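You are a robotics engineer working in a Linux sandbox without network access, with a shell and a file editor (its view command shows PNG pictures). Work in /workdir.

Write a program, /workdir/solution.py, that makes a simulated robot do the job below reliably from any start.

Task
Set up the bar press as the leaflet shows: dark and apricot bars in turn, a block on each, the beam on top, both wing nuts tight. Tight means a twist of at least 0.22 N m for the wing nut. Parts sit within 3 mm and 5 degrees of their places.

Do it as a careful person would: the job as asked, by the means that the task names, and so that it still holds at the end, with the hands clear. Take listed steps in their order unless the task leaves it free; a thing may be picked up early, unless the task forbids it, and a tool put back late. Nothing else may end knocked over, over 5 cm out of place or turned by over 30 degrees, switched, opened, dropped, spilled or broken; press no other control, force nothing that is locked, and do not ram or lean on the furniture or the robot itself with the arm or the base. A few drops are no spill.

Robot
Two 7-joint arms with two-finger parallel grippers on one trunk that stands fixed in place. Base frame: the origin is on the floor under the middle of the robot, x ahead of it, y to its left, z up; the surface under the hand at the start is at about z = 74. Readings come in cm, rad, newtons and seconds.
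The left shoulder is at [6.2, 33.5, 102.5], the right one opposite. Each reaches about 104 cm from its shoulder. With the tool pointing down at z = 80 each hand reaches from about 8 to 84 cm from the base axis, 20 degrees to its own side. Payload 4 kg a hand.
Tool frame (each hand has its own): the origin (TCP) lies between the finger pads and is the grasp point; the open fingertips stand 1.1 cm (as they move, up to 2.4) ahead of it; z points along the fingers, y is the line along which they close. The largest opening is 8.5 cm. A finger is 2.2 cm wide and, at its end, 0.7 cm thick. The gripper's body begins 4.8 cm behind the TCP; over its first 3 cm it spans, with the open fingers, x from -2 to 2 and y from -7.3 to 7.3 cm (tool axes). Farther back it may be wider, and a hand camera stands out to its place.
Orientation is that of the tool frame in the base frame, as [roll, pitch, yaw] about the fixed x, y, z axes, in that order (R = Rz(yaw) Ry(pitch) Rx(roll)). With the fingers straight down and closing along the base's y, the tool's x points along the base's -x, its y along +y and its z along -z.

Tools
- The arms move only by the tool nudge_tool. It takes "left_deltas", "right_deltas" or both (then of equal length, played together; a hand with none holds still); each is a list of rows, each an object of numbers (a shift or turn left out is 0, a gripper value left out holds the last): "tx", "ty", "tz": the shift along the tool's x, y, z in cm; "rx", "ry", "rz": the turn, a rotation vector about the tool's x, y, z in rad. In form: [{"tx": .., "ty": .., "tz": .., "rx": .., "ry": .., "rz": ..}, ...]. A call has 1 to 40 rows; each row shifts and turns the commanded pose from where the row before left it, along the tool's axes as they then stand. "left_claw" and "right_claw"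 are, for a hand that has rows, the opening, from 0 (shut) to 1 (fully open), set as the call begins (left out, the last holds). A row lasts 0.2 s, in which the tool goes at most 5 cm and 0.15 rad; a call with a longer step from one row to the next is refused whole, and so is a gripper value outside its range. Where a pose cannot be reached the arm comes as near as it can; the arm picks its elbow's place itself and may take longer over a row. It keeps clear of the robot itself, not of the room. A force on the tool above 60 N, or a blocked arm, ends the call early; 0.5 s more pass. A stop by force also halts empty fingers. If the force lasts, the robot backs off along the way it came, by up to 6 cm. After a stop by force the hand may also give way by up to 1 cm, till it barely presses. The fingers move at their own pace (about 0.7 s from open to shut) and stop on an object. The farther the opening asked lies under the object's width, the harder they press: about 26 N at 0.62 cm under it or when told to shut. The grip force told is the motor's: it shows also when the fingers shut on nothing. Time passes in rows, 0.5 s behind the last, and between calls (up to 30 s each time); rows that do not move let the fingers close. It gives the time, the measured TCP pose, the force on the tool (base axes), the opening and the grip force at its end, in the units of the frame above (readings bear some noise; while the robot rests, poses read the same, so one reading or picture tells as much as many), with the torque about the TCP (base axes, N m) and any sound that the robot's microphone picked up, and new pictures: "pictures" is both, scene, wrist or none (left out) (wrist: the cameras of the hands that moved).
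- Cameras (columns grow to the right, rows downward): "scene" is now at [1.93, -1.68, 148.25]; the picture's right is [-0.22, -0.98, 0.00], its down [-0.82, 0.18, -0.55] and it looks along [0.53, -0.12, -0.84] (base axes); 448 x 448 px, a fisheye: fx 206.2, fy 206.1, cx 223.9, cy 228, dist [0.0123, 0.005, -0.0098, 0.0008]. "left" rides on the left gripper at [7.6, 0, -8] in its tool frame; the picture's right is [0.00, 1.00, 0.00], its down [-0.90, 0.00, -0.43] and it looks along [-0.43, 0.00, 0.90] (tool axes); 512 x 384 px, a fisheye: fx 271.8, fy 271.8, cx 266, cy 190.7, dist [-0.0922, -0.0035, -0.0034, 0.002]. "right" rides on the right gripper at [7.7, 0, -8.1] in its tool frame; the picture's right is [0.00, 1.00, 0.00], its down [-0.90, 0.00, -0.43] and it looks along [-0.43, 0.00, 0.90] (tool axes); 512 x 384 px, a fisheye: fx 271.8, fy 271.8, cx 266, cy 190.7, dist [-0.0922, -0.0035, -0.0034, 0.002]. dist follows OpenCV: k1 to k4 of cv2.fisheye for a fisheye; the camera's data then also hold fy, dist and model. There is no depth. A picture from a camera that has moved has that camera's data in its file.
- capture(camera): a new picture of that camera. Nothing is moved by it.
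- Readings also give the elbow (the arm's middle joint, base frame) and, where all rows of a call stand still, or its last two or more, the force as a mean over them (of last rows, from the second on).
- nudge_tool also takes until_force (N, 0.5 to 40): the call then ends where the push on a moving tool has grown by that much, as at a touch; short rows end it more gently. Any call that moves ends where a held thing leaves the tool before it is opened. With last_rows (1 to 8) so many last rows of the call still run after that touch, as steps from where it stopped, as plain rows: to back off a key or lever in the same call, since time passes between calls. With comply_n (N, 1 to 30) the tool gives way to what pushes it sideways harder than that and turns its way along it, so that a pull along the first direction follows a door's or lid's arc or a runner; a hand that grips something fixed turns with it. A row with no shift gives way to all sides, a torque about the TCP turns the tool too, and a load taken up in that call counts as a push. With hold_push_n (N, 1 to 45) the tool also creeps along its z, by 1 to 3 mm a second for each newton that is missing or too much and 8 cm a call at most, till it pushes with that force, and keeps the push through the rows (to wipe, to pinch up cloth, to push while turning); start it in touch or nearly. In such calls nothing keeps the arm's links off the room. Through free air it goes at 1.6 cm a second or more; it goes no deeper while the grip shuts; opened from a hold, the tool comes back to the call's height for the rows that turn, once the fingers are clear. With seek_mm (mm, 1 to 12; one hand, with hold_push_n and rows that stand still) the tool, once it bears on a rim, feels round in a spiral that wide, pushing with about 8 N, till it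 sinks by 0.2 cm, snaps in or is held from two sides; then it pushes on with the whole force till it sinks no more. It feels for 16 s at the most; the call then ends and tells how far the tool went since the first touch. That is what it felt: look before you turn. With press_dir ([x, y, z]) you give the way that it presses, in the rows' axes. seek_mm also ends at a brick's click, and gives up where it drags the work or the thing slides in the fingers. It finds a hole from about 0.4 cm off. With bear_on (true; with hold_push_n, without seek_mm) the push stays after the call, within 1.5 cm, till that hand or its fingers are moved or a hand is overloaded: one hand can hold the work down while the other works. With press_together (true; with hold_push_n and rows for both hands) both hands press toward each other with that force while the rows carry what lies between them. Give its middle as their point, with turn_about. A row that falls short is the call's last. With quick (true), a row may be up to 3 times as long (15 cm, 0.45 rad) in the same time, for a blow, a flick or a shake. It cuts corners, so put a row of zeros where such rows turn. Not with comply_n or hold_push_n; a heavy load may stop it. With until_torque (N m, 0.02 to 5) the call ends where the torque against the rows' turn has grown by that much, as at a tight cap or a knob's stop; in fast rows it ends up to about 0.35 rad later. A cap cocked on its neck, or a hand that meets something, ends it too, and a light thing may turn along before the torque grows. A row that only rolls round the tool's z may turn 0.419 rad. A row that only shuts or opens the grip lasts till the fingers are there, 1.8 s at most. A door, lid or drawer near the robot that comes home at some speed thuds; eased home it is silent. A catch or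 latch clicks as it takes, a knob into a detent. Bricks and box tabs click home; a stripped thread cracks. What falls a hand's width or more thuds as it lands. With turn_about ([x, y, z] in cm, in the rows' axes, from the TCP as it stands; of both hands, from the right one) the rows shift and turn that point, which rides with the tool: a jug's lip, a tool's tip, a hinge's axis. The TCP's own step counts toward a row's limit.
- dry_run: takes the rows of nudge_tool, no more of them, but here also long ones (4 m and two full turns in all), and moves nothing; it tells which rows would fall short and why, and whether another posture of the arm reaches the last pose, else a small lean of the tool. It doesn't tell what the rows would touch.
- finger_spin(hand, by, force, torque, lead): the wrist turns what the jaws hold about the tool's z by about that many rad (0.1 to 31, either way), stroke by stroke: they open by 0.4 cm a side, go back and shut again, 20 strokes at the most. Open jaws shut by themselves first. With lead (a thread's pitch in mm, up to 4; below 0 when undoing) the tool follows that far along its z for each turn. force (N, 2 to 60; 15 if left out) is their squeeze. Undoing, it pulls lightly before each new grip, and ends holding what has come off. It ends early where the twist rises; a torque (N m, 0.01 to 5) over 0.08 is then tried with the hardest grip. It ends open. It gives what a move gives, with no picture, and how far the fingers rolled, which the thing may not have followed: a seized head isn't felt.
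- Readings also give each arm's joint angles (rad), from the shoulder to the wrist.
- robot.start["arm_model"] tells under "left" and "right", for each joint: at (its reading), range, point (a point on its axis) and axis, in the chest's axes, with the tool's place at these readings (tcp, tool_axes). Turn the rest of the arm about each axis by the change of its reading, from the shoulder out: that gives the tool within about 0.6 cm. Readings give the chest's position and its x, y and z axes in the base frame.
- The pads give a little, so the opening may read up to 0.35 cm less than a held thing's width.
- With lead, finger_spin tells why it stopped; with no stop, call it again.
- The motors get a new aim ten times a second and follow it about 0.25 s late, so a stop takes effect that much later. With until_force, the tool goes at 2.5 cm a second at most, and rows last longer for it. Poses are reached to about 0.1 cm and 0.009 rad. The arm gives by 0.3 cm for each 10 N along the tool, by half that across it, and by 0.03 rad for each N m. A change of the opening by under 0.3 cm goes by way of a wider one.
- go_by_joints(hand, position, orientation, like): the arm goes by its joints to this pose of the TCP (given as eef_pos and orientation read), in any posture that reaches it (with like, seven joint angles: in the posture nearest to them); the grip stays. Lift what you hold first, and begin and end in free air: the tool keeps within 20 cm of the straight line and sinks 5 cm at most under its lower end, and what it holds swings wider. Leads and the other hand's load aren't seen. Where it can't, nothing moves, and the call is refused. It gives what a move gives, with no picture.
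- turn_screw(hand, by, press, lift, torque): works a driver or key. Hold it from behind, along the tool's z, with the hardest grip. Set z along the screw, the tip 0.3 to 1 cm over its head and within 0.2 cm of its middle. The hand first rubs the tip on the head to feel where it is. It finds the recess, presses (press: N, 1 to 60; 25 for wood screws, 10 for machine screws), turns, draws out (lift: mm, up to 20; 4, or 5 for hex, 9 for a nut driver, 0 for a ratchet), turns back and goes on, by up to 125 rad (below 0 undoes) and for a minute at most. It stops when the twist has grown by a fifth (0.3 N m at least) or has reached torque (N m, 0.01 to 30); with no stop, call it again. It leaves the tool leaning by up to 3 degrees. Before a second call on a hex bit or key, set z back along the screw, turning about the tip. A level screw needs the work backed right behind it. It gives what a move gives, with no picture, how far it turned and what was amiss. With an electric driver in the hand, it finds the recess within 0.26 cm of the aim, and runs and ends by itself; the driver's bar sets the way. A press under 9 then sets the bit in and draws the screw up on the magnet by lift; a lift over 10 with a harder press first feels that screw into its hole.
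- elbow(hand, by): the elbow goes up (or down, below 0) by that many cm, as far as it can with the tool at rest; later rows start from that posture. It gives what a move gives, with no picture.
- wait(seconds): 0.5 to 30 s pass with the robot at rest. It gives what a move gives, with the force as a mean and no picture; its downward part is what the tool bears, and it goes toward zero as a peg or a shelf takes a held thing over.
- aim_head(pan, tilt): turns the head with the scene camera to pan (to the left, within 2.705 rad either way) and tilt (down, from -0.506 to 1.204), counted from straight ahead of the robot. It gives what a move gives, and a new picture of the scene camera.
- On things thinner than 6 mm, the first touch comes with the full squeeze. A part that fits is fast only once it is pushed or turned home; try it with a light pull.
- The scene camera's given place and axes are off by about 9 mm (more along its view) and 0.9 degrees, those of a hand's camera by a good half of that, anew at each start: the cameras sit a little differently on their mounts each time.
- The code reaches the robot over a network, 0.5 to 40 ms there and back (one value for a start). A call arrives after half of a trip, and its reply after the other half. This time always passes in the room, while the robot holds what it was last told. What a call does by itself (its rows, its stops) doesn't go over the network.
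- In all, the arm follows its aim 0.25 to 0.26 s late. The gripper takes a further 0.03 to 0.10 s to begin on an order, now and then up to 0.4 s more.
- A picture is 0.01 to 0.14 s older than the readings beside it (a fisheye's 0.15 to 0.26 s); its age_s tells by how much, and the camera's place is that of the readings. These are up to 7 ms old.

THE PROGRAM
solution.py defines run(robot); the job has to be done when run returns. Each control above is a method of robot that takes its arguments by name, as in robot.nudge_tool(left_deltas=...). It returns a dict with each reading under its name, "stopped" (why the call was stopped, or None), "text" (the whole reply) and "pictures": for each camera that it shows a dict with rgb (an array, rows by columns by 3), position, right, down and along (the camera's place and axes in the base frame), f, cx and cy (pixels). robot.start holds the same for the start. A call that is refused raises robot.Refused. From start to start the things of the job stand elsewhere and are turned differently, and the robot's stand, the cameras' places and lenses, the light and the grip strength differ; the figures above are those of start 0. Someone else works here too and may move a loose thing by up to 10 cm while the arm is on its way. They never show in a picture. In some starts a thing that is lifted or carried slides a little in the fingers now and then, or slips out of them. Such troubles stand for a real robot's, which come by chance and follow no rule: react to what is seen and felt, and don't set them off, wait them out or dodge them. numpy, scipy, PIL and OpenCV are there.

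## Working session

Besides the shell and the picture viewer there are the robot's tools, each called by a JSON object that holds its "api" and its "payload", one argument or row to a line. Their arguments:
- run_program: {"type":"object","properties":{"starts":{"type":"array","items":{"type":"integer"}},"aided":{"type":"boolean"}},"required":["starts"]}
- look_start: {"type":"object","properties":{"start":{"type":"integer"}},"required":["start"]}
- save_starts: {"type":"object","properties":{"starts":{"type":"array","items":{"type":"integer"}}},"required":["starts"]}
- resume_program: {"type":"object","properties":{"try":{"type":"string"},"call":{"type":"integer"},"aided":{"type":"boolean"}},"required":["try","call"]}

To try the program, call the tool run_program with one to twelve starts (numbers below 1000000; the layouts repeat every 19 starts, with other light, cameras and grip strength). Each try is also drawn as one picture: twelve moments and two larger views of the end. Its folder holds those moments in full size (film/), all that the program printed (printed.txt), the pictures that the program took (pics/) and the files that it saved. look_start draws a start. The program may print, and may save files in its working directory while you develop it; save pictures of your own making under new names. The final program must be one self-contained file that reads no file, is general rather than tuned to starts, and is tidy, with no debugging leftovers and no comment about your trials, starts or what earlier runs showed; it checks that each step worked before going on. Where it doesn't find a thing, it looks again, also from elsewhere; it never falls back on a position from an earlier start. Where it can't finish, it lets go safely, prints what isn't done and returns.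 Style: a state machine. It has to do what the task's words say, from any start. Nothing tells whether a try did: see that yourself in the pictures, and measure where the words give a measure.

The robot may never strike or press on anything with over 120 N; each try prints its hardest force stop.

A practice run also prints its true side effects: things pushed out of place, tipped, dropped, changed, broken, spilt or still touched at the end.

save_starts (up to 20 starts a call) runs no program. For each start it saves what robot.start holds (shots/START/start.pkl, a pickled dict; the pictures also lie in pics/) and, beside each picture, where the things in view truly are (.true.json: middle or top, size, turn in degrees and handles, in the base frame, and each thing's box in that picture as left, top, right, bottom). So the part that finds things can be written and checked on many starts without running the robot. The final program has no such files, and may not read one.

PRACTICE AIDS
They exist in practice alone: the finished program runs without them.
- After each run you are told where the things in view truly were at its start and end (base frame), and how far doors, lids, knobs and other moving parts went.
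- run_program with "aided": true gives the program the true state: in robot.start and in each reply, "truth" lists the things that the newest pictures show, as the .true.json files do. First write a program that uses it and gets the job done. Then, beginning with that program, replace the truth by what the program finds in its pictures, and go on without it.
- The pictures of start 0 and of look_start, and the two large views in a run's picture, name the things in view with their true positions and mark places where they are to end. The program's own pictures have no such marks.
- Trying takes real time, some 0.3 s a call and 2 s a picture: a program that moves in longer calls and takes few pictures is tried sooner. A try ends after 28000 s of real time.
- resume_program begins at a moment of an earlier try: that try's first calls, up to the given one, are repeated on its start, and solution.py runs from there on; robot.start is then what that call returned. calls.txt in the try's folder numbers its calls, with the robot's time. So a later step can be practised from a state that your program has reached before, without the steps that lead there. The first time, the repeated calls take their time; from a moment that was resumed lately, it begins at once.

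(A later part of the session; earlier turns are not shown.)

```bash
cd /workdir; cat src/c_fit.py src/d_arms.py
```

```text
# ---------------------------------------------------------------- fitting shapes to pictures

ALL_FREE = np.array([1, 1, 1, 0.2, 0.2, 0.2])
PROPPED = ALL_FREE.copy()
FIXED_HEIGHT = np.array([1, 1, 0, 0, 0, 0.2])
IN_FINGERS = np.array([1, 0, 1, 0, 0.2, 0])
MOUNT_SPREAD = np.array([0.6, 0.6, 0.6, 0.015, 0.015, 0.015])


def visible_edges(view, thing, others, outline_only):
    """The edge samples of a thing that the view shows well, with the way outward across each."""
    shape = thing.shape
    eye = apply(inverse(thing.pose), view.camera[:3, 3])
    rays = shape.points - eye
    across = unit(np.cross(rays, shape.tangents))
    widths = np.einsum("nfk,nk->nf", shape.faces, across)
    across *= np.where(widths.sum(1) > 0, -1, 1)[:, None]
    outline = widths.prod(1) >= 0
    inward = unit(shape.faces).sum(1)
    points = shape.points + shape.rounding * (inward + np.where(outline[:, None], across, -unit(inward)))
    if outline_only:
        keep = outline & ~ray_hits(shape.boxes, eye, rays + 0.2 * across)
    else:
        facing = np.einsum("nfk,nk->nf", shape.faces[:, ::-1], rays) > 0
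        pixels_wide = np.abs(widths) * view.focal[0] / np.linalg.norm(rays, axis=1)[:, None]
        keep = ~(facing & (pixels_wide > 0.6) & (pixels_wide < 2.0)).any(1)
    keep &= view.sees(apply(thing.pose, shape.points), [thing, *others])
    return points[keep], across[keep]


def find_edges(view, thing, reach, others=(), colour=None):
    """Looks across each visible edge, `reach` pixels to both sides, for the step in the picture.

    With `colour`, only the outline is sought, where that colour ends.
    Gives the edge points, the pixels found, the directions searched, and which were found.
    """
    points, across = visible_edges(view, thing, others, colour is not None)
    if not len(points):
        return points, np.zeros((0, 2)), np.zeros((0, 2)), np.zeros(0, bool)
    pixels = view.project(apply(thing.pose, points))
    normals = unit(view.project(apply(thing.pose, points + 0.01 * across)) - pixels)
    offsets = np.arange(-reach - 1, reach + 1.01, 0.5)
    line = pixels[:, None] + offsets[:, None] * normals[:, None]
    sideways = normals[:, None, ::-1] * (1, -1)
    image = view.rgb if colour is None else view.likeness(colour)
    profile = sum(sample(image, line + k * sideways) for k in range(-2, 3)) / 5
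    slope = profile[:, :-2] - profile[:, 2:]
    slope = np.linalg.norm(slope, axis=2) / 8 if colour is None else slope / 0.1
    inner = slope[:, 1:-1]
    peaks = inner * ((inner >= slope[:, :-2]) & (inner > slope[:, 2:]) & (inner > 1))
    best = (peaks * np.exp(-(offsets[2:-2] / reach) ** 2)).argmax(1)
    before, at, after = (slope[np.arange(len(best)), best + k] for k in range(3))
    offset = offsets[best + 2] + (0.25 * (before - after) / np.minimum(before - 2 * at + after, -1e-6)).clip(-0.5, 0.5)
    return points, pixels + offset[:, None] * normals, normals, peaks.max(1) > 0


def fit(thing, views, reaches, spread=ALL_FREE, others=(), colour=None, calibrate=(), axes=None):
    """Moves the thing's pose until its edges lie on those in the views.

    `spread` tells how far each of the six freedoms may be off, in the thing's own axes. The cameras of the
    hands in `calibrate` are corrected along with it. Gives the share of the edges that then match.
    """
    origin = shift(*thing.middle) @ turn(z=heading(thing.pose)) if axes is None else axes
    within = inverse(origin) @ thing.pose
    spread = np.concatenate([spread] + [MOUNT_SPREAD] * len(calibrate))
    mounts = views[0].mounts
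    first_mounts = dict(mounts)

    def errors(values, clues):
        steps = (values * spread).reshape(-1, 6)
        thing.pose = origin @ small_step(steps[0]) @ within
        for hand, step in zip(calibrate, steps[1:]):
            mounts[hand] = first_mounts[hand] @ small_step(step)
        return np.concatenate([((view.project(apply(thing.pose, points[found])) - pixels[found]) * normals[found]).sum(1)
                               for view, (points, pixels, normals, found) in zip(views, clues)])

    values, free = np.zeros(len(spread)), np.flatnonzero(spread)
    for reach in reaches:
        clues = [find_edges(view, thing, reach, others, colour) for view in views]
        error = errors(values, clues)
        jacobian = np.array([errors(values + 1e-3 * np.eye(len(values))[k], clues) - error for k in free]).T / 1e-3
        step = np.zeros(len(free))
        for scale in (reach / 2, reach / 4, reach / 4, reach / 5):
            weighted = jacobian.T / (1 + ((error + jacobian @ step) / scale) ** 2)
            step = -np.linalg.solve(weighted @ jacobian + np.eye(len(free)), weighted @ error + values[free])
        values[free] += step
        error = errors(values, clues)
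    return (np.abs(error) < 0.8).sum() / max(20, sum(len(clue[0]) for clue in clues))


# ---------------------------------------------------------------- arms

class Setback(Exception):
    """A step did not work out; the text says how."""


class Kinematics:
    """One arm with its elbow on top, to tell beforehand which poses it reaches."""

    UPPER_ARM, FOREARM, WRIST_TO_TCP = 42.1, 31.4, 31.0

    def __init__(self, start, hand):
        model = start["arm_model"][hand]
        chest = shift(*start["chest position"])
        chest[:3, :3] = np.array(start["chest axes"]).T
        self.limits = np.array(model["range"])
        self.shoulder = apply(chest, [*model["point"][0][:2], model["point"][1][2]])
        self.sense = np.sign(model["axis"][0][2])
        self.other_arm = None

    def wrist(self, pose):
        """The wrist as seen from the shoulder."""
        return pose[:3, 3] - self.WRIST_TO_TCP * pose[:3, 2] - self.shoulder

    def bearing(self, pose):
        x, y, _ = self.wrist(pose)
        return np.arctan2(y, x)

    def posture(self, pose):
        """The seven joint angles for a pose; the arm is stretched out if the pose is too far."""
        wrist, upper, fore = self.wrist(pose), self.UPPER_ARM, self.FOREARM
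        bend = np.arccos(np.clip((wrist @ wrist - upper ** 2 - fore ** 2) / (2 * upper * fore), -1, 1))
        lean = np.arctan2(np.hypot(*wrist[:2]), wrist[2]) - np.arctan2(fore * np.sin(bend), upper + fore * np.cos(bend))
        hand = inverse(turn(z=self.bearing(pose)) @ turn(y=lean + bend)) @ pose @ HALF_TURN
        twist, flex, roll = np.arctan2(hand[1, 2], hand[0, 2]), np.arccos(hand[2, 2]), np.arctan2(hand[2, 1], -hand[2, 0])
        return np.array([self.sense * self.bearing(pose), lean, 0, bend, -self.sense * twist, flex, -self.sense * roll])

    def attitude(self, joints):
        """How the tool is turned in such a posture."""
        bearing, _, _, _, twist, _, roll = self.sense * joints
        return turn(z=bearing) @ turn(y=joints[1] + joints[3]) @ turn(z=-twist) @ turn(y=joints[5]) @ turn(z=np.pi - roll)

    def skeleton(self, pose, joints):
        """Points along the middle of the arm and the hand."""
        bearing, lean = self.sense * joints[0], joints[1]
        elbow = self.UPPER_ARM * np.array([np.sin(lean) * np.cos(bearing), np.sin(lean) * np.sin(bearing), np.cos(lean)])
        knots = self.shoulder + np.array([np.zeros(3), elbow, self.wrist(pose), pose[:3, 3] - self.shoulder])
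        return np.linspace(knots[:-1], knots[1:], 8).reshape(-1, 3)

    def spare(self, pose):
        """How much room the arm has left at the pose, in rad; below zero if it is too little."""
        joints = self.posture(pose)
        low = np.maximum(self.limits[:, 0] + 0.2, (-1.33, -9, -9, -9, -1.7, 0.2, -9))
        high = np.minimum(self.limits[:, 1] - (0, 0.2, 0, 0.05, 0, 0.1, 0.2), (1.33, 9, 9, 9, 1.7, 9, 9))
        spare = min((joints - low).min(), (high - joints).min())
        return min(spare, (cdist(self.skeleton(pose, joints), self.other_arm).min() - 16) / 20) if spare > 0 else spare

    def within_reach(self, pose):
        """The pose, drawn level toward the shoulder as far as is needed to reach it easily."""
        wrist = self.wrist(pose)
        excess = np.hypot(*wrist[:2]) - np.sqrt(72.0 ** 2 - wrist[2] ** 2)
        return shift(*-max(excess, 0) * unit(wrist[:2])) @ pose


def tool_pose(position, yaw, pitch=0.0):
    """Fingers down with the camera toward `yaw`; a pitch above zero lifts the camera's view."""
    return shift(*position) @ turn(z=yaw + np.pi) @ turn(y=-pitch) @ FINGERS_DOWN


def view_pose(target, distance, yaw, slant=0.0):
    """The tool pose whose camera sees the target, clear of the fingers, `slant` off the vertical."""
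    pose = tool_pose((0, 0, 0), yaw, slant - 0.26)
    pose[:3, 3] = target - apply(pose, (7.6 - 0.26 * distance, 0, 0.966 * distance - 8))
    return pose


class Arms:
    """The robot's two arms and hand cameras, with the newest readings."""

    MAX_ROWS = 40

    def __init__(self, robot):
        self.robot, self.reading = robot, dict(robot.start)
        self.kinematics = {hand: Kinematics(robot.start, hand) for hand in HANDS}
        self.given_mounts = {hand: inverse(self.pose(hand)) @ camera_pose(robot.start["pictures"][hand]) for hand in HANDS}
        self.mounts = dict(self.given_mounts)

    def call(self, tool, **arguments):
        try:
            reply = getattr(self.robot, tool)(**arguments)
        except self.robot.Refused as refusal:
            raise Setback(f"{tool} was refused: {refusal}") from None
        self.reading.update(reply)
        return reply

    def pose(self, hand):
        pose = shift(*self.reading[f"{hand}_eef_pos"])
        pose[:3, :3] = Rotation.from_euler("xyz", self.reading[f"{hand}_orientation"]).as_matrix()
        return pose

    def joints(self, hand):
        return np.array(self.reading[f"{hand}_joint angles"])

    def elbow_swing(self, hand):
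        """How far the upper arm is rolled from the posture with the elbow on top."""
        return abs(self.joints(hand)[2])

    def is_twisted(self, hand):
        return self.elbow_swing(hand) > 1 or abs(self.joints(hand)[4]) > 2.2

    def opening(self, hand):
        return self.reading[f"{hand}_grip_width"]

    def force(self, hand):
        return np.array(self.reading[f"{hand}_wrist_force"])

    def torque(self, hand):
        return np.array(self.reading[f"{hand}_ft_torque"])

    def wait(self, seconds=0.5):
        self.call("wait", seconds=seconds)

    def look(self, *hands):
        """A picture from each of these hands, once the arms are at rest."""
        self.wait()
        return [View(self.robot.capture(camera=hand)["pictures"][hand], hand, self.pose(hand),
                     self.opening(hand), self.mounts) for hand in hands]

    def leg(self, hand, start, goal, speed):
        """Poses along a straight line, a row apart. A wide turn is made the way that the joints allow."""
        arm, swing = self.kinematics[hand], rotation_vector(inverse(start) @ goal)
        first, last = arm.posture(start), arm.posture(goal)
        first[6] = self.joints(hand)[6] + wrap(first[6] - self.joints(hand)[6])

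        def pose_at(share):
            pose = arm.attitude(first + share * (last - first)) if np.linalg.norm(swing) > 0.3 else start @ turn(*share * swing)
            pose[:3, 3] = start[:3, 3] + share * (goal - start)[:3, 3]
            return pose

        distance, angle = 20 * np.max([gap(pose_at(k / 20), pose_at((k + 1) / 20)) for k in range(20)], axis=0)
        count = int(np.ceil(max(distance / speed, angle / min(0.14, 0.07 * speed), 1)))
        pace = np.minimum(np.arange(1, count + 4), np.arange(count + 3, 0, -1)).clip(max=3) if count > 2 else np.ones(count)
        return [pose_at(share) for share in np.cumsum(pace) / pace.sum()]

    @staticmethod
    def row(step):
        values = np.r_[step[:3, 3], rotation_vector(step)]
        return dict(zip(("tx", "ty", "tz", "rx", "ry", "rz"), values.tolist()))

    def nudge(self, rows, **options):
        """Plays the rows of each hand; tells why the robot stopped early, or None."""
        count = max(map(len, rows.values()))
        for first in range(0, count, self.MAX_ROWS):
            chunk = {f"{hand}_deltas": (steps + [{}] * count)[first:min(first + self.MAX_ROWS, count)]
                     for hand, steps in rows.items()}
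            stopped = self.call("nudge_tool", **chunk, **options)["stopped"]
            if stopped:
                return stopped
        return None

    def move(self, routes, speed=4.5, **options):
        """Takes each hand along its list of poses, `speed` cm a row."""
        rows = {}
        for hand, route in routes.items():
            poses = [self.pose(hand)]
            for goal in route:
                poses += self.leg(hand, poses[-1], goal, speed)
            rows[hand] = [self.row(inverse(a) @ b) for a, b in zip(poses, poses[1:])]
        return self.nudge(rows, **options)

    def take_posture(self, hand, goal):
        """Goes to a pose in free air by the joints, which puts the elbow on top."""
        self.call("go_by_joints", hand=hand, position=goal[:3, 3].tolist(),
                  orientation=Rotation.from_matrix(goal[:3, :3]).as_euler("xyz").tolist(),
                  like=self.kinematics[hand].posture(goal).tolist())

    def settle(self, hand, goal, tip):
        """Goes to a pose close by, exactly for the point `tip` of the tool frame. Tells whether the way was free.

        The arm ignores tiny steps, so each correction rides on a larger one.
        """
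        if self.move({hand: [goal]}, speed=0.5, until_force=4):
            return False
        for gain in (0.8, 0.6, 0.6, 0.6):
            error = rotation_vector(inverse(self.pose(hand)) @ goal)
            if abs(error[2]) < 0.003 and np.linalg.norm(error) < 0.01:
                break
            self.nudge({hand: [self.row(turn(z=0.025)), self.row(turn(z=-0.025) @ turn(*gain * error))]}, until_force=4)
        for gain in (0.9, 0.7, 0.7, 0.7):
            error = apply(goal, tip) - apply(self.pose(hand), tip)
            if np.linalg.norm(error * (1, 1, 0.3)) < 0.03:
                break
            rows = self.steps(hand, gain * error + (0, 0, 0.4), 1) + self.steps(hand, (0, 0, -0.4), 0.2)
            if self.nudge({hand: rows}, until_force=4):
                return False
        return True

    def roll(self, hand, angle, step=0.4, **options):
        """Rolls the hand about its own axis, clockwise as seen from the wrist."""
        count = max(1, int(np.ceil(abs(angle) / step)))
        return self.nudge({hand: [{"rz": angle / count}] * count}, **options)

    def rolled(self, hand):
        """How far the last joint is rolled clockwise from the middle of its range."""
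        return -self.kinematics[hand].sense * self.joints(hand)[6]

    def steps(self, hand, travel, length):
        """Rows of up to that length that shift the hand by a vector."""
        count = max(1, int(np.ceil(np.linalg.norm(travel) / length - 1e-6)))
        return [self.row(shift(*np.array(travel) @ self.pose(hand)[:3, :3] / count))] * count

    def set_opening(self, hand, opening):
        self.nudge({hand: [{}]}, **claw(hand, opening))

    def body(self, hand):
        """The hand as a thing that is in the way."""
        return Thing(hand, hand_shape(round(self.opening(hand), 1)), self.pose(hand))


def claw(hand, opening):
    return {} if opening is None else {f"{hand}_claw": float(np.clip(opening / FULL_OPENING, 0, 1))}


def other_hand(hand):
    return HANDS[1 - HANDS.index(hand)]
```

```bash
cd /workdir; cat src/e_find.py src/e_locate.py
```

```text
# ---------------------------------------------------------------- finding things

@dataclass
class Kind:
    """How to find one kind of thing: it shows as `stencil` in `colour` on the plan at height `level`.

    `rests` are the poses it may have, from that spot of the plan; `spread` tells how far it may be off them.
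    """
    shape: Shape
    colour: object
    outline: object
    level: float
    stencil: list
    rests: list
    yaws: tuple = (0, 180)
    least_match: float = 0.45


def patch(length, width, margin=1.0):
    """The stencil of a rectangle with these half sizes that stands out from what is around it."""
    sides = [box(length, (s * (width + 0.3), s * (width + 0.3 + margin)), 1) for s in (-1, 1)]
    ends = [box((s * (length + 0.3), s * (length + 0.3 + margin)), width, 1) for s in (-1, 1)]
    return [(1, [box(length, width, 1)]), (-0.6, sides), (-0.4, ends)]


def on_level(shape, attitude):
    """The pose of the shape in that attitude, over the origin and just touching its level."""
    pose = attitude @ shift(*-shape.middle)
    return shift(z=-lowest(shape, pose)) @ pose


def resting(shape, spread, *rolls):
    """Poses of the shape rolled by these degrees, each with the spread."""
    return [(on_level(shape, turn(x=np.radians(roll))), spread) for roll in rolls]


MAT_STENCIL = [(2 * side, [box(42, (s * 18, s * (18 - 2 * side)), 1) for s in (-1, 1)]) for side in (1, -1)]
MAT_STENCIL += [(2 * side, [box((s * 42, s * (42 - 3 * side)), 18, 1) for s in (-1, 1)]) for side in (1, -1)]
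BAR_RESTS = resting(BAR, FIXED_HEIGHT, 0, 90) + resting(BAR, PROPPED, 0, 35, -35)
BLOCK_RESTS = resting(BLOCK, FIXED_HEIGHT, 0, 90, -90, 111.8, -111.8, 180) + resting(BLOCK, PROPPED, 0, 30, -30)
NUT_ON_SIDE = [on_level(NUT, turn(x=np.pi / 2) @ turn(z=wing_up)) for wing_up in (-0.32, 0.32)]
NUT_ON_SIDE += [shift(z=0.15) @ on_level(NUT, turn(x=2.15))]
NUT_RESTS = [(turn(z=yaw) @ pose, FIXED_HEIGHT) for yaw in np.arange(0, 2 * np.pi, np.pi / 8)
             for pose in NUT_ON_SIDE + [on_level(NUT, np.eye(4))] * int(yaw < np.pi)]
GROUND = ("table", "mat", "tray")
KINDS = {
    "leaflet": Kind(LEAFLET, printed, white, 74.6, [(1, [box(21, (0.2, 4), 1)]), (-1.5, [box(21, (-2.5, -0.2), 1)])],
                    [(shift(z=0.6) @ turn(x=-np.pi / 6), FIXED_HEIGHT * 3)], (-120, -60)),
    "mat": Kind(MAT, bluish, bluish, MAT_Z, MAT_STENCIL, [(shift(z=MAT_Z - TABLE_Z), FIXED_HEIGHT)], (70, 110), 0.15),
    "tray": Kind(TRAY, white, white, 76.2, patch(12, 5.75), [(np.eye(4), FIXED_HEIGHT)], least_match=0.3),
    "base": Kind(BASE, golden, golden, 77.7, patch(12.8, 6.6), [(shift(z=BASE_HEIGHT), FIXED_HEIGHT)], least_match=0.1),
    "wall": Kind(WALL, white, None, 80.3, patch(8.8, 0.5), [(shift(z=0.5), FIXED_HEIGHT)]),
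    "plate": Kind(PLATE, steel, None, 79.4, patch(4.35, 0.15, 1.2), [(shift(z=0.4), FIXED_HEIGHT)]),
    "beam": Kind(BEAM, brown, brown, 76.6, patch(12.6, 1.4), resting(BEAM, FIXED_HEIGHT, 0) + resting(BEAM, PROPPED, 0)),
    "apricot bar": Kind(BAR, apricot, golden, 76.6, patch(3.8, 1.3), BAR_RESTS),
    "block": Kind(BLOCK, golden, golden, 76.8, patch(3.9, 1.5), BLOCK_RESTS),
    "dark bar": Kind(BAR, brown, dark, 76.6, patch(3.8, 1.3), BAR_RESTS),
    "nut": Kind(NUT, busy, None, 76.0, [(1, [box(0.8, 0.8, 1)])], NUT_RESTS, (0, 1), 0.2),
}
COATS = {"apricot bar": apricot, "block": wooden, "dark bar": brown, "beam": brown}


def on_ground(point, things):
    """The spot of the table, mat or tray under a point."""
    for name, level in (("tray", MAT_Z + 0.4), ("mat", MAT_Z)):
        if any(t.distance(np.array([[*point[:2], level - 0.1]]))[0] < 0 for t in things if t.name == name):
            return np.array([*point[:2], level])
    return np.array([*point[:2], TABLE_Z])


def best_views(views, thing, others, count=5):
    """The nearest views that show a good part of the thing."""
    points = apply(thing.pose, thing.shape.corners)
    showing = [view for view in views
               if view.sees(points).mean() > 0.3 + 0.4 * (thing.shape.high[0] < 5) and view.sees(points, others).mean() > 0.3]
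    return sorted(showing, key=lambda view: np.linalg.norm(view.camera[:3, 3] - thing.middle))[:count]


def neighbours(thing, things, reach):
    points = apply(thing.pose, wireframe(thing.shape.boxes, 3))
    return [other for other in things if other is not thing and other.name not in GROUND and other.distance(points).min() < reach]


def coat(thing, views, others):
    """How well the thing's faces, as far as they are seen, agree with the colour of its kind."""
    if thing.name not in COATS:
        return 1.0
    core = apply(thing.pose, wireframe(thing.shape.boxes + [[0.5], [-0.5]], 1.0))
    shades = [sample(view.likeness(COATS[thing.name]), view.project(core)[None])[0, view.sees(core, others)] for view in views]
    return sum(shade.sum() for shade in shades) / max(1, sum(map(len, shades)))


def is_propped(thing, things):
    """Whether there is a step under the thing on which it could lean."""
    points = apply(thing.pose, thing.shape.wire)
    points[:, 2] = points[:, 2].min() + 0.6
    return any(other.distance(points).min() < 0 for other in things if other is not thing)


def refine(thing, views, things, spread):
    """Fits a thing that is roughly placed; gives the share of its edges that match."""
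    kind, others = KINDS[thing.name], neighbours(thing, things, 12)
    views = best_views(views, thing, others)
    if len(views) < 2:
        return 0.0
    if kind.outline:
        fit(thing, views, (14, 9, 6, 4), spread, others, kind.outline)
    else:
        fit(thing, views, (7, 5) if thing.shape is NUT else (4,), spread, others)
    match = fit(thing, views, (3, 2, 2), spread, others)
    return match - 0.05 * (spread[3] > 0) - 0.25 * (spread is PROPPED and not is_propped(thing, things))


def turn_slots_right(wall, views, others):
    """The outline of a wall does not tell which side the slots are on; their shade does."""
    profile = [(-0.3, 0), (-0.5, 1.1), (-0.5, 2.2), (-0.5, 3.3), (-0.3, 4.4)]
    slots = np.array([(k * SLOT_PITCH, y, z) for k in range(-2, 3) for y, z in profile])

    def shade(view, pose):
        spots = np.array([apply(pose, slots + (x, 0, 0)) for x in (-0.7, 0, 0.7)])
        before, within, after = np.log(sample(view.rgb, view.project(spots))[..., 1] + 6)
        seen = view.sees(spots[::2], [replace(wall, pose=pose), *others]).all(0)
        return (np.minimum(before, after) - within - 0.03)[seen].sum()

    log("  slots", [round(float(sum(shade(view, pose) for view in views)), 1) for pose in (wall.pose, wall.pose @ HALF_TURN)])
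    wall.pose = max(wall.pose, wall.pose @ HALF_TURN, key=lambda pose: sum(shade(view, pose) for view in views))


def find(name, views, area, things, count):
    """Up to `count` things of a kind in the area, apart from the known things; the clearest first."""
    if count < 1:
        return []
    kind = KINDS[name]
    plan = Plan(views, area, kind.level, [t for t in things if t.name in ("leaflet", "shoulder bar")])
    yaws = np.radians(np.arange(*kind.yaws, max(1.5, 30 / kind.shape.high[0])))
    picture = plan.paint(kind.colour)
    if name == "mat":  # paint over what lies on it
        picture = cv2.morphologyEx(np.maximum(picture, np.median(picture)), cv2.MORPH_CLOSE, np.ones((65, 65)))
    answer, yaw = plan.respond(picture, kind.stencil, yaws)
    found, taken = [], things
    for _ in range(count + 8):
        for thing in taken:
            near = answer > 0.1
            if thing.name == name or thing.name not in (*GROUND, "rack") and name not in GROUND:
                answer[near] *= thing.distance(plan.points[near], plumb=True) > 1.2
        peak = np.unravel_index(answer.argmax(), answer.shape)
        strength, spot = answer[peak], shift(*on_ground(plan.points[peak], things)) @ turn(z=yaw[peak])
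        if strength < 0.15 or sum(score > 2 * strength + kind.least_match + 0.2 for score, _ in found) >= count:
            break
        answer[np.linalg.norm(plan.points - plan.points[peak], axis=-1) < 3] = 0
        taken = [Thing(name, kind.shape, spot @ rest) for rest, _ in kind.rests]
        matches = [refine(guess, views, things, spread) for guess, (_, spread) in zip(taken, kind.rests)]
        taken = [taken[np.argmax(matches)]] if max(matches) > kind.least_match else []
        found += [(max(matches) + 2 * strength, thing) for thing in taken]
    return [thing for _, thing in sorted(found, key=lambda pair: -pair[0])[:count]]


def find_rack(part, views, things):
    """The rack in which the part stands, in a list that is empty if there is none."""
    shape, spot = RACKS[part.shape], shift(*part.pose[:2, 3], MAT_Z) @ turn(z=heading(part.pose))
    guesses = [Thing("rack", shape, spot @ shift(y=-slit)) for slit in shape.slits]
    others = [thing for thing in neighbours(part, things, 20) if thing.shape is not shape] + [part]
    matches = [fit(guess, best_views(views, part, others), (4, 2, 2), FIXED_HEIGHT * 0.2, others) for guess in guesses]
    log("rack", part.name, np.array(matches))
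    return [guesses[np.argmax(matches)]] if max(matches) > 0.35 else []
# ---------------------------------------------------------------- finding a fallen thing

LEAST_SCORE = 0.8


class StrangeEdges:
    """The edges in a view that no known thing accounts for."""

    def __init__(self, view, things):
        smooth = cv2.GaussianBlur(np.sqrt(view.rgb), (0, 0), 0.7) * 100
        dx, dy = (cv2.Sobel(smooth, -1, k, 1 - k) for k in (1, 0))
        pixels = np.argwhere(cv2.Canny(dx.astype(np.int16), dy.astype(np.int16), 110, 240, L2gradient=True))[:, ::-1]
        slopes = np.stack([dx, dy], -1)[pixels[:, 1], pixels[:, 0]]
        slopes = slopes[np.arange(len(slopes)), np.linalg.norm(slopes, axis=2).argmax(1)]
        across, weight = unit(slopes), ramp(np.linalg.norm(slopes, axis=1), -200, 600)
        for thing in (thing for thing in things if len(thing.shape.points)):
            points, outward = visible_edges(view, thing, neighbours(thing, things, 4), False)
            if len(points) > 3:
                known = view.project(apply(thing.pose, points))
                normals = unit(view.project(apply(thing.pose, points + 0.01 * outward)) - known)
                distance, nearest = cKDTree(known).query(pixels, 4)
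                off = np.abs(((pixels[:, None] - known[nearest]) * normals[nearest]).sum(-1))
                parallel = np.abs((across[:, None] * normals[nearest]).sum(-1)) > 0.9
                weight[((distance < 6) & (off < 1.6) & parallel).any(1)] = 0
        pixels, edges = pixels[weight > 0], np.c_[across, weight][weight > 0]
        distance, nearest = cKDTree(pixels).query(np.moveaxis(np.indices(view.rgb.shape[:2])[::-1], 0, -1))
        self.view, self.table = view, np.dstack([distance, edges[nearest]]).astype(np.float32)

    def near(self, pixels):
        """For the nearest edge to each pixel: its distance, the way across it, and its weight."""
        column, row = (np.round(pixels[..., k]).astype(int).clip(0, self.table.shape[1 - k] - 1) for k in (0, 1))
        found = self.table[row, column]
        return found[..., 0], found[..., 1:3], found[..., 3]

    def support(self, points, tangents, tolerance):
        """How well edges in the view, within so many pixels, bear out these pieces of edges in space."""
        pixels = self.view.project(points)
        distance, across, weight = self.near(pixels)
        skew = (unit(self.view.project(points + 0.05 * tangents) - pixels) * across).sum(-1)
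        return weight * np.exp(-(distance / tolerance) ** 2 - (skew / 0.3) ** 2)


def edges_in_space(pictures, points, things):
    """Those of the points on which edges from several views meet, with the edge's direction and weight at each."""
    def weights(picture, points):
        distance, _, weight = picture.near(picture.view.project(points))
        return weight * (distance < 1.5)

    points = points[sum(weights(picture, points) > 0 for picture in pictures) >= 3]
    planes = []
    for picture in pictures:
        pixels = picture.view.project(points)
        slopes = [((picture.view.project(points + step) - pixels) * picture.near(pixels)[1]).sum(1) for step in 0.01 * np.eye(3)]
        planes.append(unit(np.transpose(slopes)) * np.sqrt(weights(picture, points) * picture.view.sees(points, things))[:, None])
    spreads, axes = np.linalg.eigh(np.einsum("vni,vnj->nij", planes, planes))
    weight = spreads.sum(1) - 40 * spreads[:, 0]
    keep = (weight > 2) & (spreads[:, 1] > 0.1)
    return points[keep], axes[keep, :, 0], weight[keep]


def frames_along(points, directions, random):
    """A pose at each point, with its x along the direction and any roll about it."""
    sideways = unit(np.cross(directions, random.normal(size=directions.shape)))
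    frames = np.tile(np.eye(4), (len(points), 1, 1))
    frames[:, :3] = np.stack([directions, sideways, np.cross(directions, sideways), points], -1)
    return frames


def distinct_best(shape, poses, merits, count):
    """The poses of highest merit, leaving out those that are much like a better one."""
    poses = poses[np.argsort(-merits)]
    marks = np.c_[poses[:, :3, :3] @ shape.middle + poses[:, :3, 3], 2.5 * np.abs(poses[:, :3, 0]), 1.5 * np.abs(poses[:, :3, 2])]
    _, first = np.unique(np.round(marks / 0.8), axis=0, return_index=True)
    return poses[np.sort(first)[:count]]


def jolts(shape, size, count, random):
    """Random small steps of a shape about its middle."""
    steps, arm = np.tile(np.eye(4), (count, 1, 1)), max(shape.high[0], 2)
    steps[:, :3, :3] = Rotation.from_rotvec(random.normal(size=(count, 3)) * size / np.array([2, arm, arm])).as_matrix()
    steps[:, :3, 3] = random.normal(size=(count, 3)) * size * (1.5, 0.6, 0.6) + shape.middle - steps[:, :3, :3] @ shape.middle
    return steps


def misfit(thing, things):
    """By how many cm a thing cuts into others, or hangs in the air."""
    threaded = ("base",) * (thing.shape in (BEAM, NUT))
    solid = [other for other in things if other.name not in ("rack", *threaded)]
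    return max(0, -0.2 - clearance(thing.shape, thing.pose, solid), clearance(thing.shape, thing.pose, things) - 0.4)


def locate(name, views, centre, things, hints):
    """The thing that lies anyhow near the centre, or None; `hints` are poses that it may well have.

    Its edges are laid at random on strange ones, the best tries are bred, and the best of those are fitted.
    """
    shape, random = KINDS[name].shape, np.random.default_rng(len(things))
    things = [thing for thing in things if thing.distance(centre[None])[0] < 24]
    pictures = [StrangeEdges(view, things) for view in views]
    area = around(centre, 9 + shape.high[0] / 2)
    grid = np.concatenate([level_grid(area, 0.2, z).reshape(-1, 3) for z in np.arange(TABLE_Z + 0.2, FREE_AIR_Z + 1, 0.2)])
    points, directions, weights = edges_in_space(pictures, grid, things)
    on_outline = (np.abs(shape.points - shape.middle) > (shape.high - shape.low) / 2 - 0.01).sum(1) >= 2
    telling = np.flatnonzero(on_outline | (shape is not WALL))

    def merit(poses, samples, tolerance):
        picks = telling[np.linspace(0, len(telling) - 1, samples).astype(int)]
        turns = poses[:, :3, :3].transpose(0, 2, 1)
        spots, tangents = shape.points[picks] @ turns + poses[:, None, :3, 3], shape.tangents[picks] @ turns
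        return sum(picture.support(spots, tangents, tolerance) for picture in pictures).mean(1)

    def score(guess):
        match = fit(guess, views, (4, 3, 2, 2), ALL_FREE, neighbours(guess, things, 10)) - misfit(guess, things)
        strangeness = merit(guess.pose[None], 200, 1.5)[0]
        guess.why = (round(match, 2), round(float(strangeness), 2), round(float(coat(guess, views, neighbours(guess, things, 10))), 2))  # dev
        return match + 0.3 * strangeness - (match < 0.47)

    poses = []
    if len(points):
        seen, own = random.choice(len(points), 60000, p=weights ** 4 / (weights ** 4).sum()), random.choice(telling, 60000)
        poses = (frames_along(points[seen], directions[seen] * random.choice((-1, 1), (len(seen), 1)), random)
                 @ np.linalg.inv(frames_along(shape.points[own], shape.tangents[own], random)))
        poses = poses[(poses[:, 2, :3] @ shape.corners.T).min(1) + poses[:, 2, 3] > TABLE_Z - 0.5]
        poses = distinct_best(shape, poses, merit(poses, 24, 5), 600)
        for size, count in ((0.4, 300), (0.3, 150), (0.2, 80), (0.15, 40), (0.1, 25), (0.06, 12)):
            poses = np.concatenate([poses, np.resize(poses, (6000, 4, 4)) @ jolts(shape, size, 6000, random)])
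            poses = distinct_best(shape, poses, merit(poses, 48, 1.5 + 7 * size), count)
    guesses = [Thing(name, shape, pose) for pose in (*hints, *poses)]
    scores = [score(guess) for guess in guesses]
    log("  locate", name, len(hints), [(int(k), round(float(scores[k]), 2), *map(float, guesses[k].why), guesses[k].middle.round(1).tolist()) for k in np.argsort(scores)[::-1][:3]])
    return guesses[np.argmax(scores)] if max(scores, default=0) > LEAST_SCORE else None
```

```bash
cd /workdir; cat src/f_grips.py src/g_cell.py
```

```text
# ---------------------------------------------------------------- grips and places

@dataclass(eq=False)
class Grip:
    """The tool's pose in a thing's frame, the width between the pads, and how awkward the grip is.

    With a `cant`, the hand comes that much askew and the thing straightens between the closing pads.
    """
    pose: np.ndarray
    width: float
    cost: float
    cant: np.ndarray = None

    def on(self, thing):
        """The tool's pose for taking the thing."""
        return thing.pose @ (self.pose if self.cant is None else self.cant @ self.pose)

    def hand(self, gap_each_side):
        return hand_shape(self.opening(gap_each_side), self.width)

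    def opening(self, gap_each_side):
        return min(self.width + 2 * gap_each_side, FULL_OPENING)

    def spans(self, opening):
        """Whether shut fingers that stand at this opening have the thing between them."""
        return -min(0.45, 0.6 * self.width) < opening - self.width < 0.25


def grips(point, across, width, depths, degrees, sideways=(0,), cost=0.0):
    """Grips that close along the y of the axes `across` and come at the point from above or at an angle about that y.

    The fingertips pass the point by one of the `depths`; `sideways` shifts the point along x.
    """
    return [Grip(shift(x) @ shift(*point) @ across @ turn(z=flip) @ turn(y=np.radians(angle)) @ FINGERS_DOWN
                 @ shift(z=depth - fingertip_reach(width)), width, cost + 1.5 * (depths[0] - depth) + 0.25 * abs(x))
            for x in sideways for flip in (0, np.pi) for angle in degrees for depth in depths]


ALONG_X, ALONG_Y, ALONG_Z = turn(z=np.pi / 2), np.eye(4), turn(x=np.pi / 2)
LEANS = (0, -7, 7, -15, 15, -25, 25, -35, 35)
ALL_ROUND = range(-180, 180, 10)
FITTING_GRIPS = {
    WALL: grips((0, 0, 3.3), ALONG_Y, 1.0, [0.75], LEANS),
    PLATE: grips((0, 0, 2.6), ALONG_Y, 0.3, [0.85, 0.5], LEANS, (0, -2.3, 2.3)),
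    BAR: grips((0, 0, 1.5), ALONG_Y, 3.0, [0.6, 0.3], LEANS, (0, -1.6, 1.6)),
    BLOCK: grips((0, 0, 2.9), ALONG_Y, 1.6, [1.0, 0.5], LEANS),
    BEAM: grips((0, 0, 0.9), ALONG_Y, 2.8, [0.65, 0.3], LEANS, (0, -3, 3, -6, 6))
    + [replace(grip, cant=shift(y=1.4 * side) @ turn(x=-angle * side) @ shift(y=-1.4 * side))
       for side in (-1, 1) for angle in (0.2, 0.28) for grip in grips((0, 0, 0.9), ALONG_Y, 2.8, [0.5], [0], cost=10 * angle)],
    NUT: grips((0, 0, 0.7), ALONG_Y, 1.75, [0.45], [0]),
}
OTHER_GRIPS = {
    WALL: grips((0, 0, 2.2), ALONG_Z, 4.4, [0.3], ALL_ROUND, (0, -4, 4)),
    PLATE: grips((0, 0, 1.8), ALONG_Z, 3.6, [0.8, 0.05], ALL_ROUND, (0, -3, 3)),
    BAR: grips((0, 0, 1), ALONG_X, 7.6, [0.5, 0.1, -0.3], ALL_ROUND, cost=0.5)
    + grips((0, 0, 1), ALONG_Y, 3.0, [0.5, 0.1, -0.3, -0.5], ALL_ROUND, (0, -2, 2))
    + grips((0, 0, 1), ALONG_Z, 2.0, [0.5, 0, -0.5], ALL_ROUND, (0, -2, 2)),
    BLOCK: grips((0, 0, 0.9), ALONG_X, 7.8, [0.5, 0.1], ALL_ROUND, cost=0.7) + grips((0, 0, 2.9), ALONG_X, 5.1, [0.5, 0.1], ALL_ROUND)
    + grips((0, 0, 1.8), ALONG_Z, 3.6, [0.5, 0.1], ALL_ROUND, cost=0.5) + grips((0, 0, 0.9), ALONG_Y, 3.1, [0.5, 0.1], ALL_ROUND, cost=0.3),
    BEAM: grips((0, 0, 0.8), ALONG_Z, 1.6, [0.6], ALL_ROUND, (0, -5, 5))
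    + grips((0, 0, 1.1), ALONG_Y, 2.8, [0.3, 0], ALL_ROUND, (0, -5, 5)),
    NUT: grips((0, 0, 0.7), ALONG_Y, 1.75, [0.3], LEANS) + grips((0, 0, 2.0), ALONG_Y, 0.36, [0.75, 0.5], LEANS, (-1.5, 1.5))
    + grips((0, 0, 0.52), ALONG_Z, 1.05, [-0.1, -0.25, -0.4], ALL_ROUND, (0, -0.4, 0.4)),
}
UPSIDE_DOWN = {shape: shift(z=shape.high[2]) @ turn(x=np.pi) for shape in (WALL, PLATE, BAR, BEAM)}


def same_poses(shape, pose):
    """All the poses in which the shape looks as it does in this one."""
    if shape is WALL:
        return [pose, pose @ UPSIDE_DOWN[WALL] @ HALF_TURN]
    poses = [pose, pose @ HALF_TURN]
    return poses + [p @ UPSIDE_DOWN[shape] for p in poses if shape in UPSIDE_DOWN]


def right_way_up(thing):
    """The thing in the one of its like poses that is most upright."""
    return replace(thing, pose=max(same_poses(thing.shape, thing.pose), key=lambda pose: round(pose[2, 2], 3)))


@dataclass(eq=False)
class Place:
    """Where a part goes, in the base's frame. It meets the press `entry` above its seat, and is let go up to `drop` above."""
    name: str
    seat: np.ndarray
    entry: float
    drop: float = 0.0
    part: Thing = None

    @property
    def dip(self):
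        return 0.44 * (self.name == "wall")

    @property
    def slant(self):
        return shift(x=-0.3) @ turn(y=0.05) if self.name == "wall" else np.eye(4)

    @property
    def probes(self):
        steps = (0, 0.06, -0.06, 0.12, -0.12, 0.18, -0.18)
        if self.name == "wall":
            return [(0, y) for y in steps]
        return sorted(itertools.product(steps, (0, 0.12, -0.12)), key=lambda probe: np.hypot(*probe))[:9]


def places():
    """The parts' places in the leaflet's order. The base's x points to the robot's left."""
    across, cells = turn(z=np.pi / 2), SLOT_PITCH * np.array([1.5, 0.5, -0.5, -1.5])
    return ([Place("wall", turn(z=yaw) @ shift(0, GROOVE_Y, -GROOVE_DEPTH), GROOVE_DEPTH) for yaw in (0, np.pi)]
            + [Place("plate", shift(k * SLOT_PITCH) @ across, MOULD_TOP) for k in (0, 1, -1, 2, -2)]
            + [Place(name, shift(x) @ across, MOULD_TOP, 3.0) for name, x in zip(["dark bar", "apricot bar"] * 2, cells)]
            + [Place("block", shift(x, 0, 2.0) @ across, MOULD_TOP - 2.0) for x in cells]
            + [Place("beam", shift(z=SHOULDER_TOP), STUD_TOP - SHOULDER_TOP)]
            + [Place("nut", shift(x, 0, SHOULDER_TOP + 1.6), STUD_TOP - SHOULDER_TOP - 1.6) for x in (-STUD_X, STUD_X)])


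@dataclass
class Transfer:
    """A way to move a thing: the hand, its grip, the pose in which the thing is let go, and what for.

    A thing that is dragged has the `path` of the fingertips, as a list of steps.
    """
    thing: Thing
    hand: str
    grip: Grip
    goal: np.ndarray
    cost: float
    purpose: str = "fit"
    path: list = None
# ---------------------------------------------------------------- moving about the table

PARKS = {"left": tool_pose((37, 48, 93), 0.5), "right": tool_pose((37, -48, 93), -0.5)}
SURVEY = {"left": [(36, 36), (64, 36), (64, 10), (36, 10)], "right": [(36, -16), (64, -16), (64, -44), (36, -44)]}
THREE_SIDES = ((1.9, 0.5), (0, 0.15), (-1.9, 0.45))
SIX_SIDES = ((2.0, 0.6), (1.0, 0.55), (0, 0.05), (0, -0.5), (-1.0, 0.55), (-2.0, 0.6))


class Cell:
    """The arms among the known things. As a rule one hand works while the other is parked."""

    def __init__(self, robot):
        self.arms = Arms(robot)
        self.things = [TABLE, SHOULDER_BAR]
        self.loads = {}
        self.busy = set(HANDS)
        self.sweeps = 0
        for hand, arm in self.arms.kinematics.items():
            self.arms.kinematics[other_hand(hand)].other_arm = arm.skeleton(PARKS[hand], arm.posture(PARKS[hand]))

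    def named(self, *names):
        return [thing for thing in self.things if thing.name in names]

    def apart_from(self, part):
        return [thing for thing in self.things if thing is not part]

    def held(self, hand):
        """The hand's load, with its pose in the base frame."""
        return replace(self.loads[hand], pose=self.arms.pose(hand) @ self.loads[hand].pose)

    def is_free(self, hand, pose, also=()):
        return self.arms.kinematics[hand].spare(pose) > 0 and clearance(hand_shape(), pose, [*self.things, *also]) > 1

    def underside(self, hand, pose):
        """How low the hand and its load reach at that pose."""
        load = self.loads.get(hand)
        return min(lowest(hand_shape(1.0), pose), lowest(load.shape, pose @ load.pose) if load else np.inf)

    def raised(self, hand, pose, floor):
        """The pose lifted until the hand and its load are above the floor."""
        lift = floor - self.underside(hand, pose)
        return self.arms.kinematics[hand].within_reach(shift(z=lift) @ pose) if lift > 0.7 else pose

    def route(self, hand, goal):
        """Up and across to the goal or a pose over it; higher if the leaflet is in the way or the load swings low."""
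        start = self.arms.pose(hand)
        for floor in FREE_AIR_Z + np.array([0, 3, 7, 14]):
            up, over = self.raised(hand, start, floor), self.raised(hand, goal, floor)
            if all(self.underside(hand, pose) > FREE_AIR_Z - 0.8 and clearance(hand_shape(), pose, self.named("leaflet")) > 1
                   for pose in self.arms.leg(hand, up, over, 4.5)[::2]):
                break
        return [over] if up is start else [up, over]

    def go(self, hand, route, **options):
        stopped = self.arms.move({hand: route}, **options)
        if stopped:
            raise Setback(f"the {hand} arm was {stopped}")

    def feel(self, hand, travel, force, step=0.4):
        """Moves the hand by a vector, `step` cm a row, till it meets that force. Tells whether it did."""
        return self.arms.nudge({hand: self.arms.steps(hand, travel, step)}, until_force=force) is not None

    def lift_elbow(self, hand):
        if self.arms.elbow_swing(hand) > 0.6:
            log("elbow", self.arms.joints(hand))
            self.arms.call("elbow", hand=hand, by=20)

    def park(self, hand):
        """An arm that stays twisted goes by its joints, high over everything."""
        if hand not in self.busy:
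            return
        self.lift_elbow(hand)
        if self.arms.is_twisted(hand):
            log("untwist", self.arms.joints(hand))
            self.go(hand, [self.raised(hand, self.arms.pose(hand), FREE_AIR_Z + 17)])
            self.arms.take_posture(hand, shift(z=15) @ PARKS[hand])
        self.go(hand, self.route(hand, PARKS[hand]))
        self.lift_elbow(hand)
        log("parked", self.arms.joints(hand))
        self.busy.remove(hand)

    def travel(self, hand, goal, opening=None, alone=True):
        """Takes the hand to a pose, swiftly through free air and gently down among the things."""
        if alone:
            self.park(other_hand(hand))
        self.busy.add(hand)
        if self.arms.is_twisted(hand):
            self.park(hand)
            self.busy.add(hand)
        route = self.route(hand, goal)
        self.go(hand, route, **claw(hand, opening))
        self.lift_elbow(hand)
        if route[-1] is not goal:
            self.go(hand, [goal], speed=2, until_force=10)
        if gap(self.arms.pose(hand), goal)[0] > 1.5:
            raise Setback(f"the {hand} arm did not get where it should")

    def look_from(self, hand, pose, alone=True):
        self.travel(hand, pose, FULL_OPENING, alone)
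        return self.arms.look(hand)[0]

    def vantage(self, hand, target, distance, yaws, slants, sideways=0.0, also=()):
        """The first free pose that shows the target; yaws count from the way the shoulder faces it."""
        x, y, _ = target - self.arms.kinematics[hand].shoulder
        for yaw, slant, farther in itertools.product(yaws, slants, (0, 5)):
            pose = view_pose(target, distance + farther, np.arctan2(y, x) + yaw, slant) @ shift(y=sideways)
            if self.is_free(hand, pose, also):
                return pose
        return None

    def nearest_hands(self, point):
        return sorted(HANDS, key=lambda hand: np.linalg.norm(point - self.arms.kinematics[hand].shoulder))

    def look_round(self, target, distance, hands=None, sides=THREE_SIDES):
        """Views of a spot from several sides, each given as yaw and slant."""
        views = []
        for yaw, slant in sides:
            for hand in hands or self.nearest_hands(target):
                pose = self.vantage(hand, target, distance, yaw * np.array([1, 0.7, 0.4]), slant + np.array([0, -0.2, 0.2, -0.45, 0.4]))
                if pose is not None:
                    views.append(self.look_from(hand, pose))
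                    break
        return views

    def sweep(self):
        """Views of the whole table from both hands, each time from somewhat different spots."""
        back, views = 4 * (self.sweeps % 3), []
        self.sweeps += 1
        self.busy = set(HANDS)
        for hand in HANDS:
            self.go(hand, [self.raised(hand, self.arms.pose(hand), FREE_AIR_Z + 7)], **claw(hand, FULL_OPENING))
        for spots in zip(*SURVEY.values()):
            poses = {hand: view_pose(np.array([x - back, y, MAT_Z]), 36, 0, 0.09 + back / 30) for hand, (x, y) in zip(HANDS, spots)}
            if views:
                self.arms.move({hand: [pose] for hand, pose in poses.items()})
            else:
                for hand, pose in poses.items():
                    self.arms.take_posture(hand, pose)
            views += self.arms.look(*HANDS)
        return views
```

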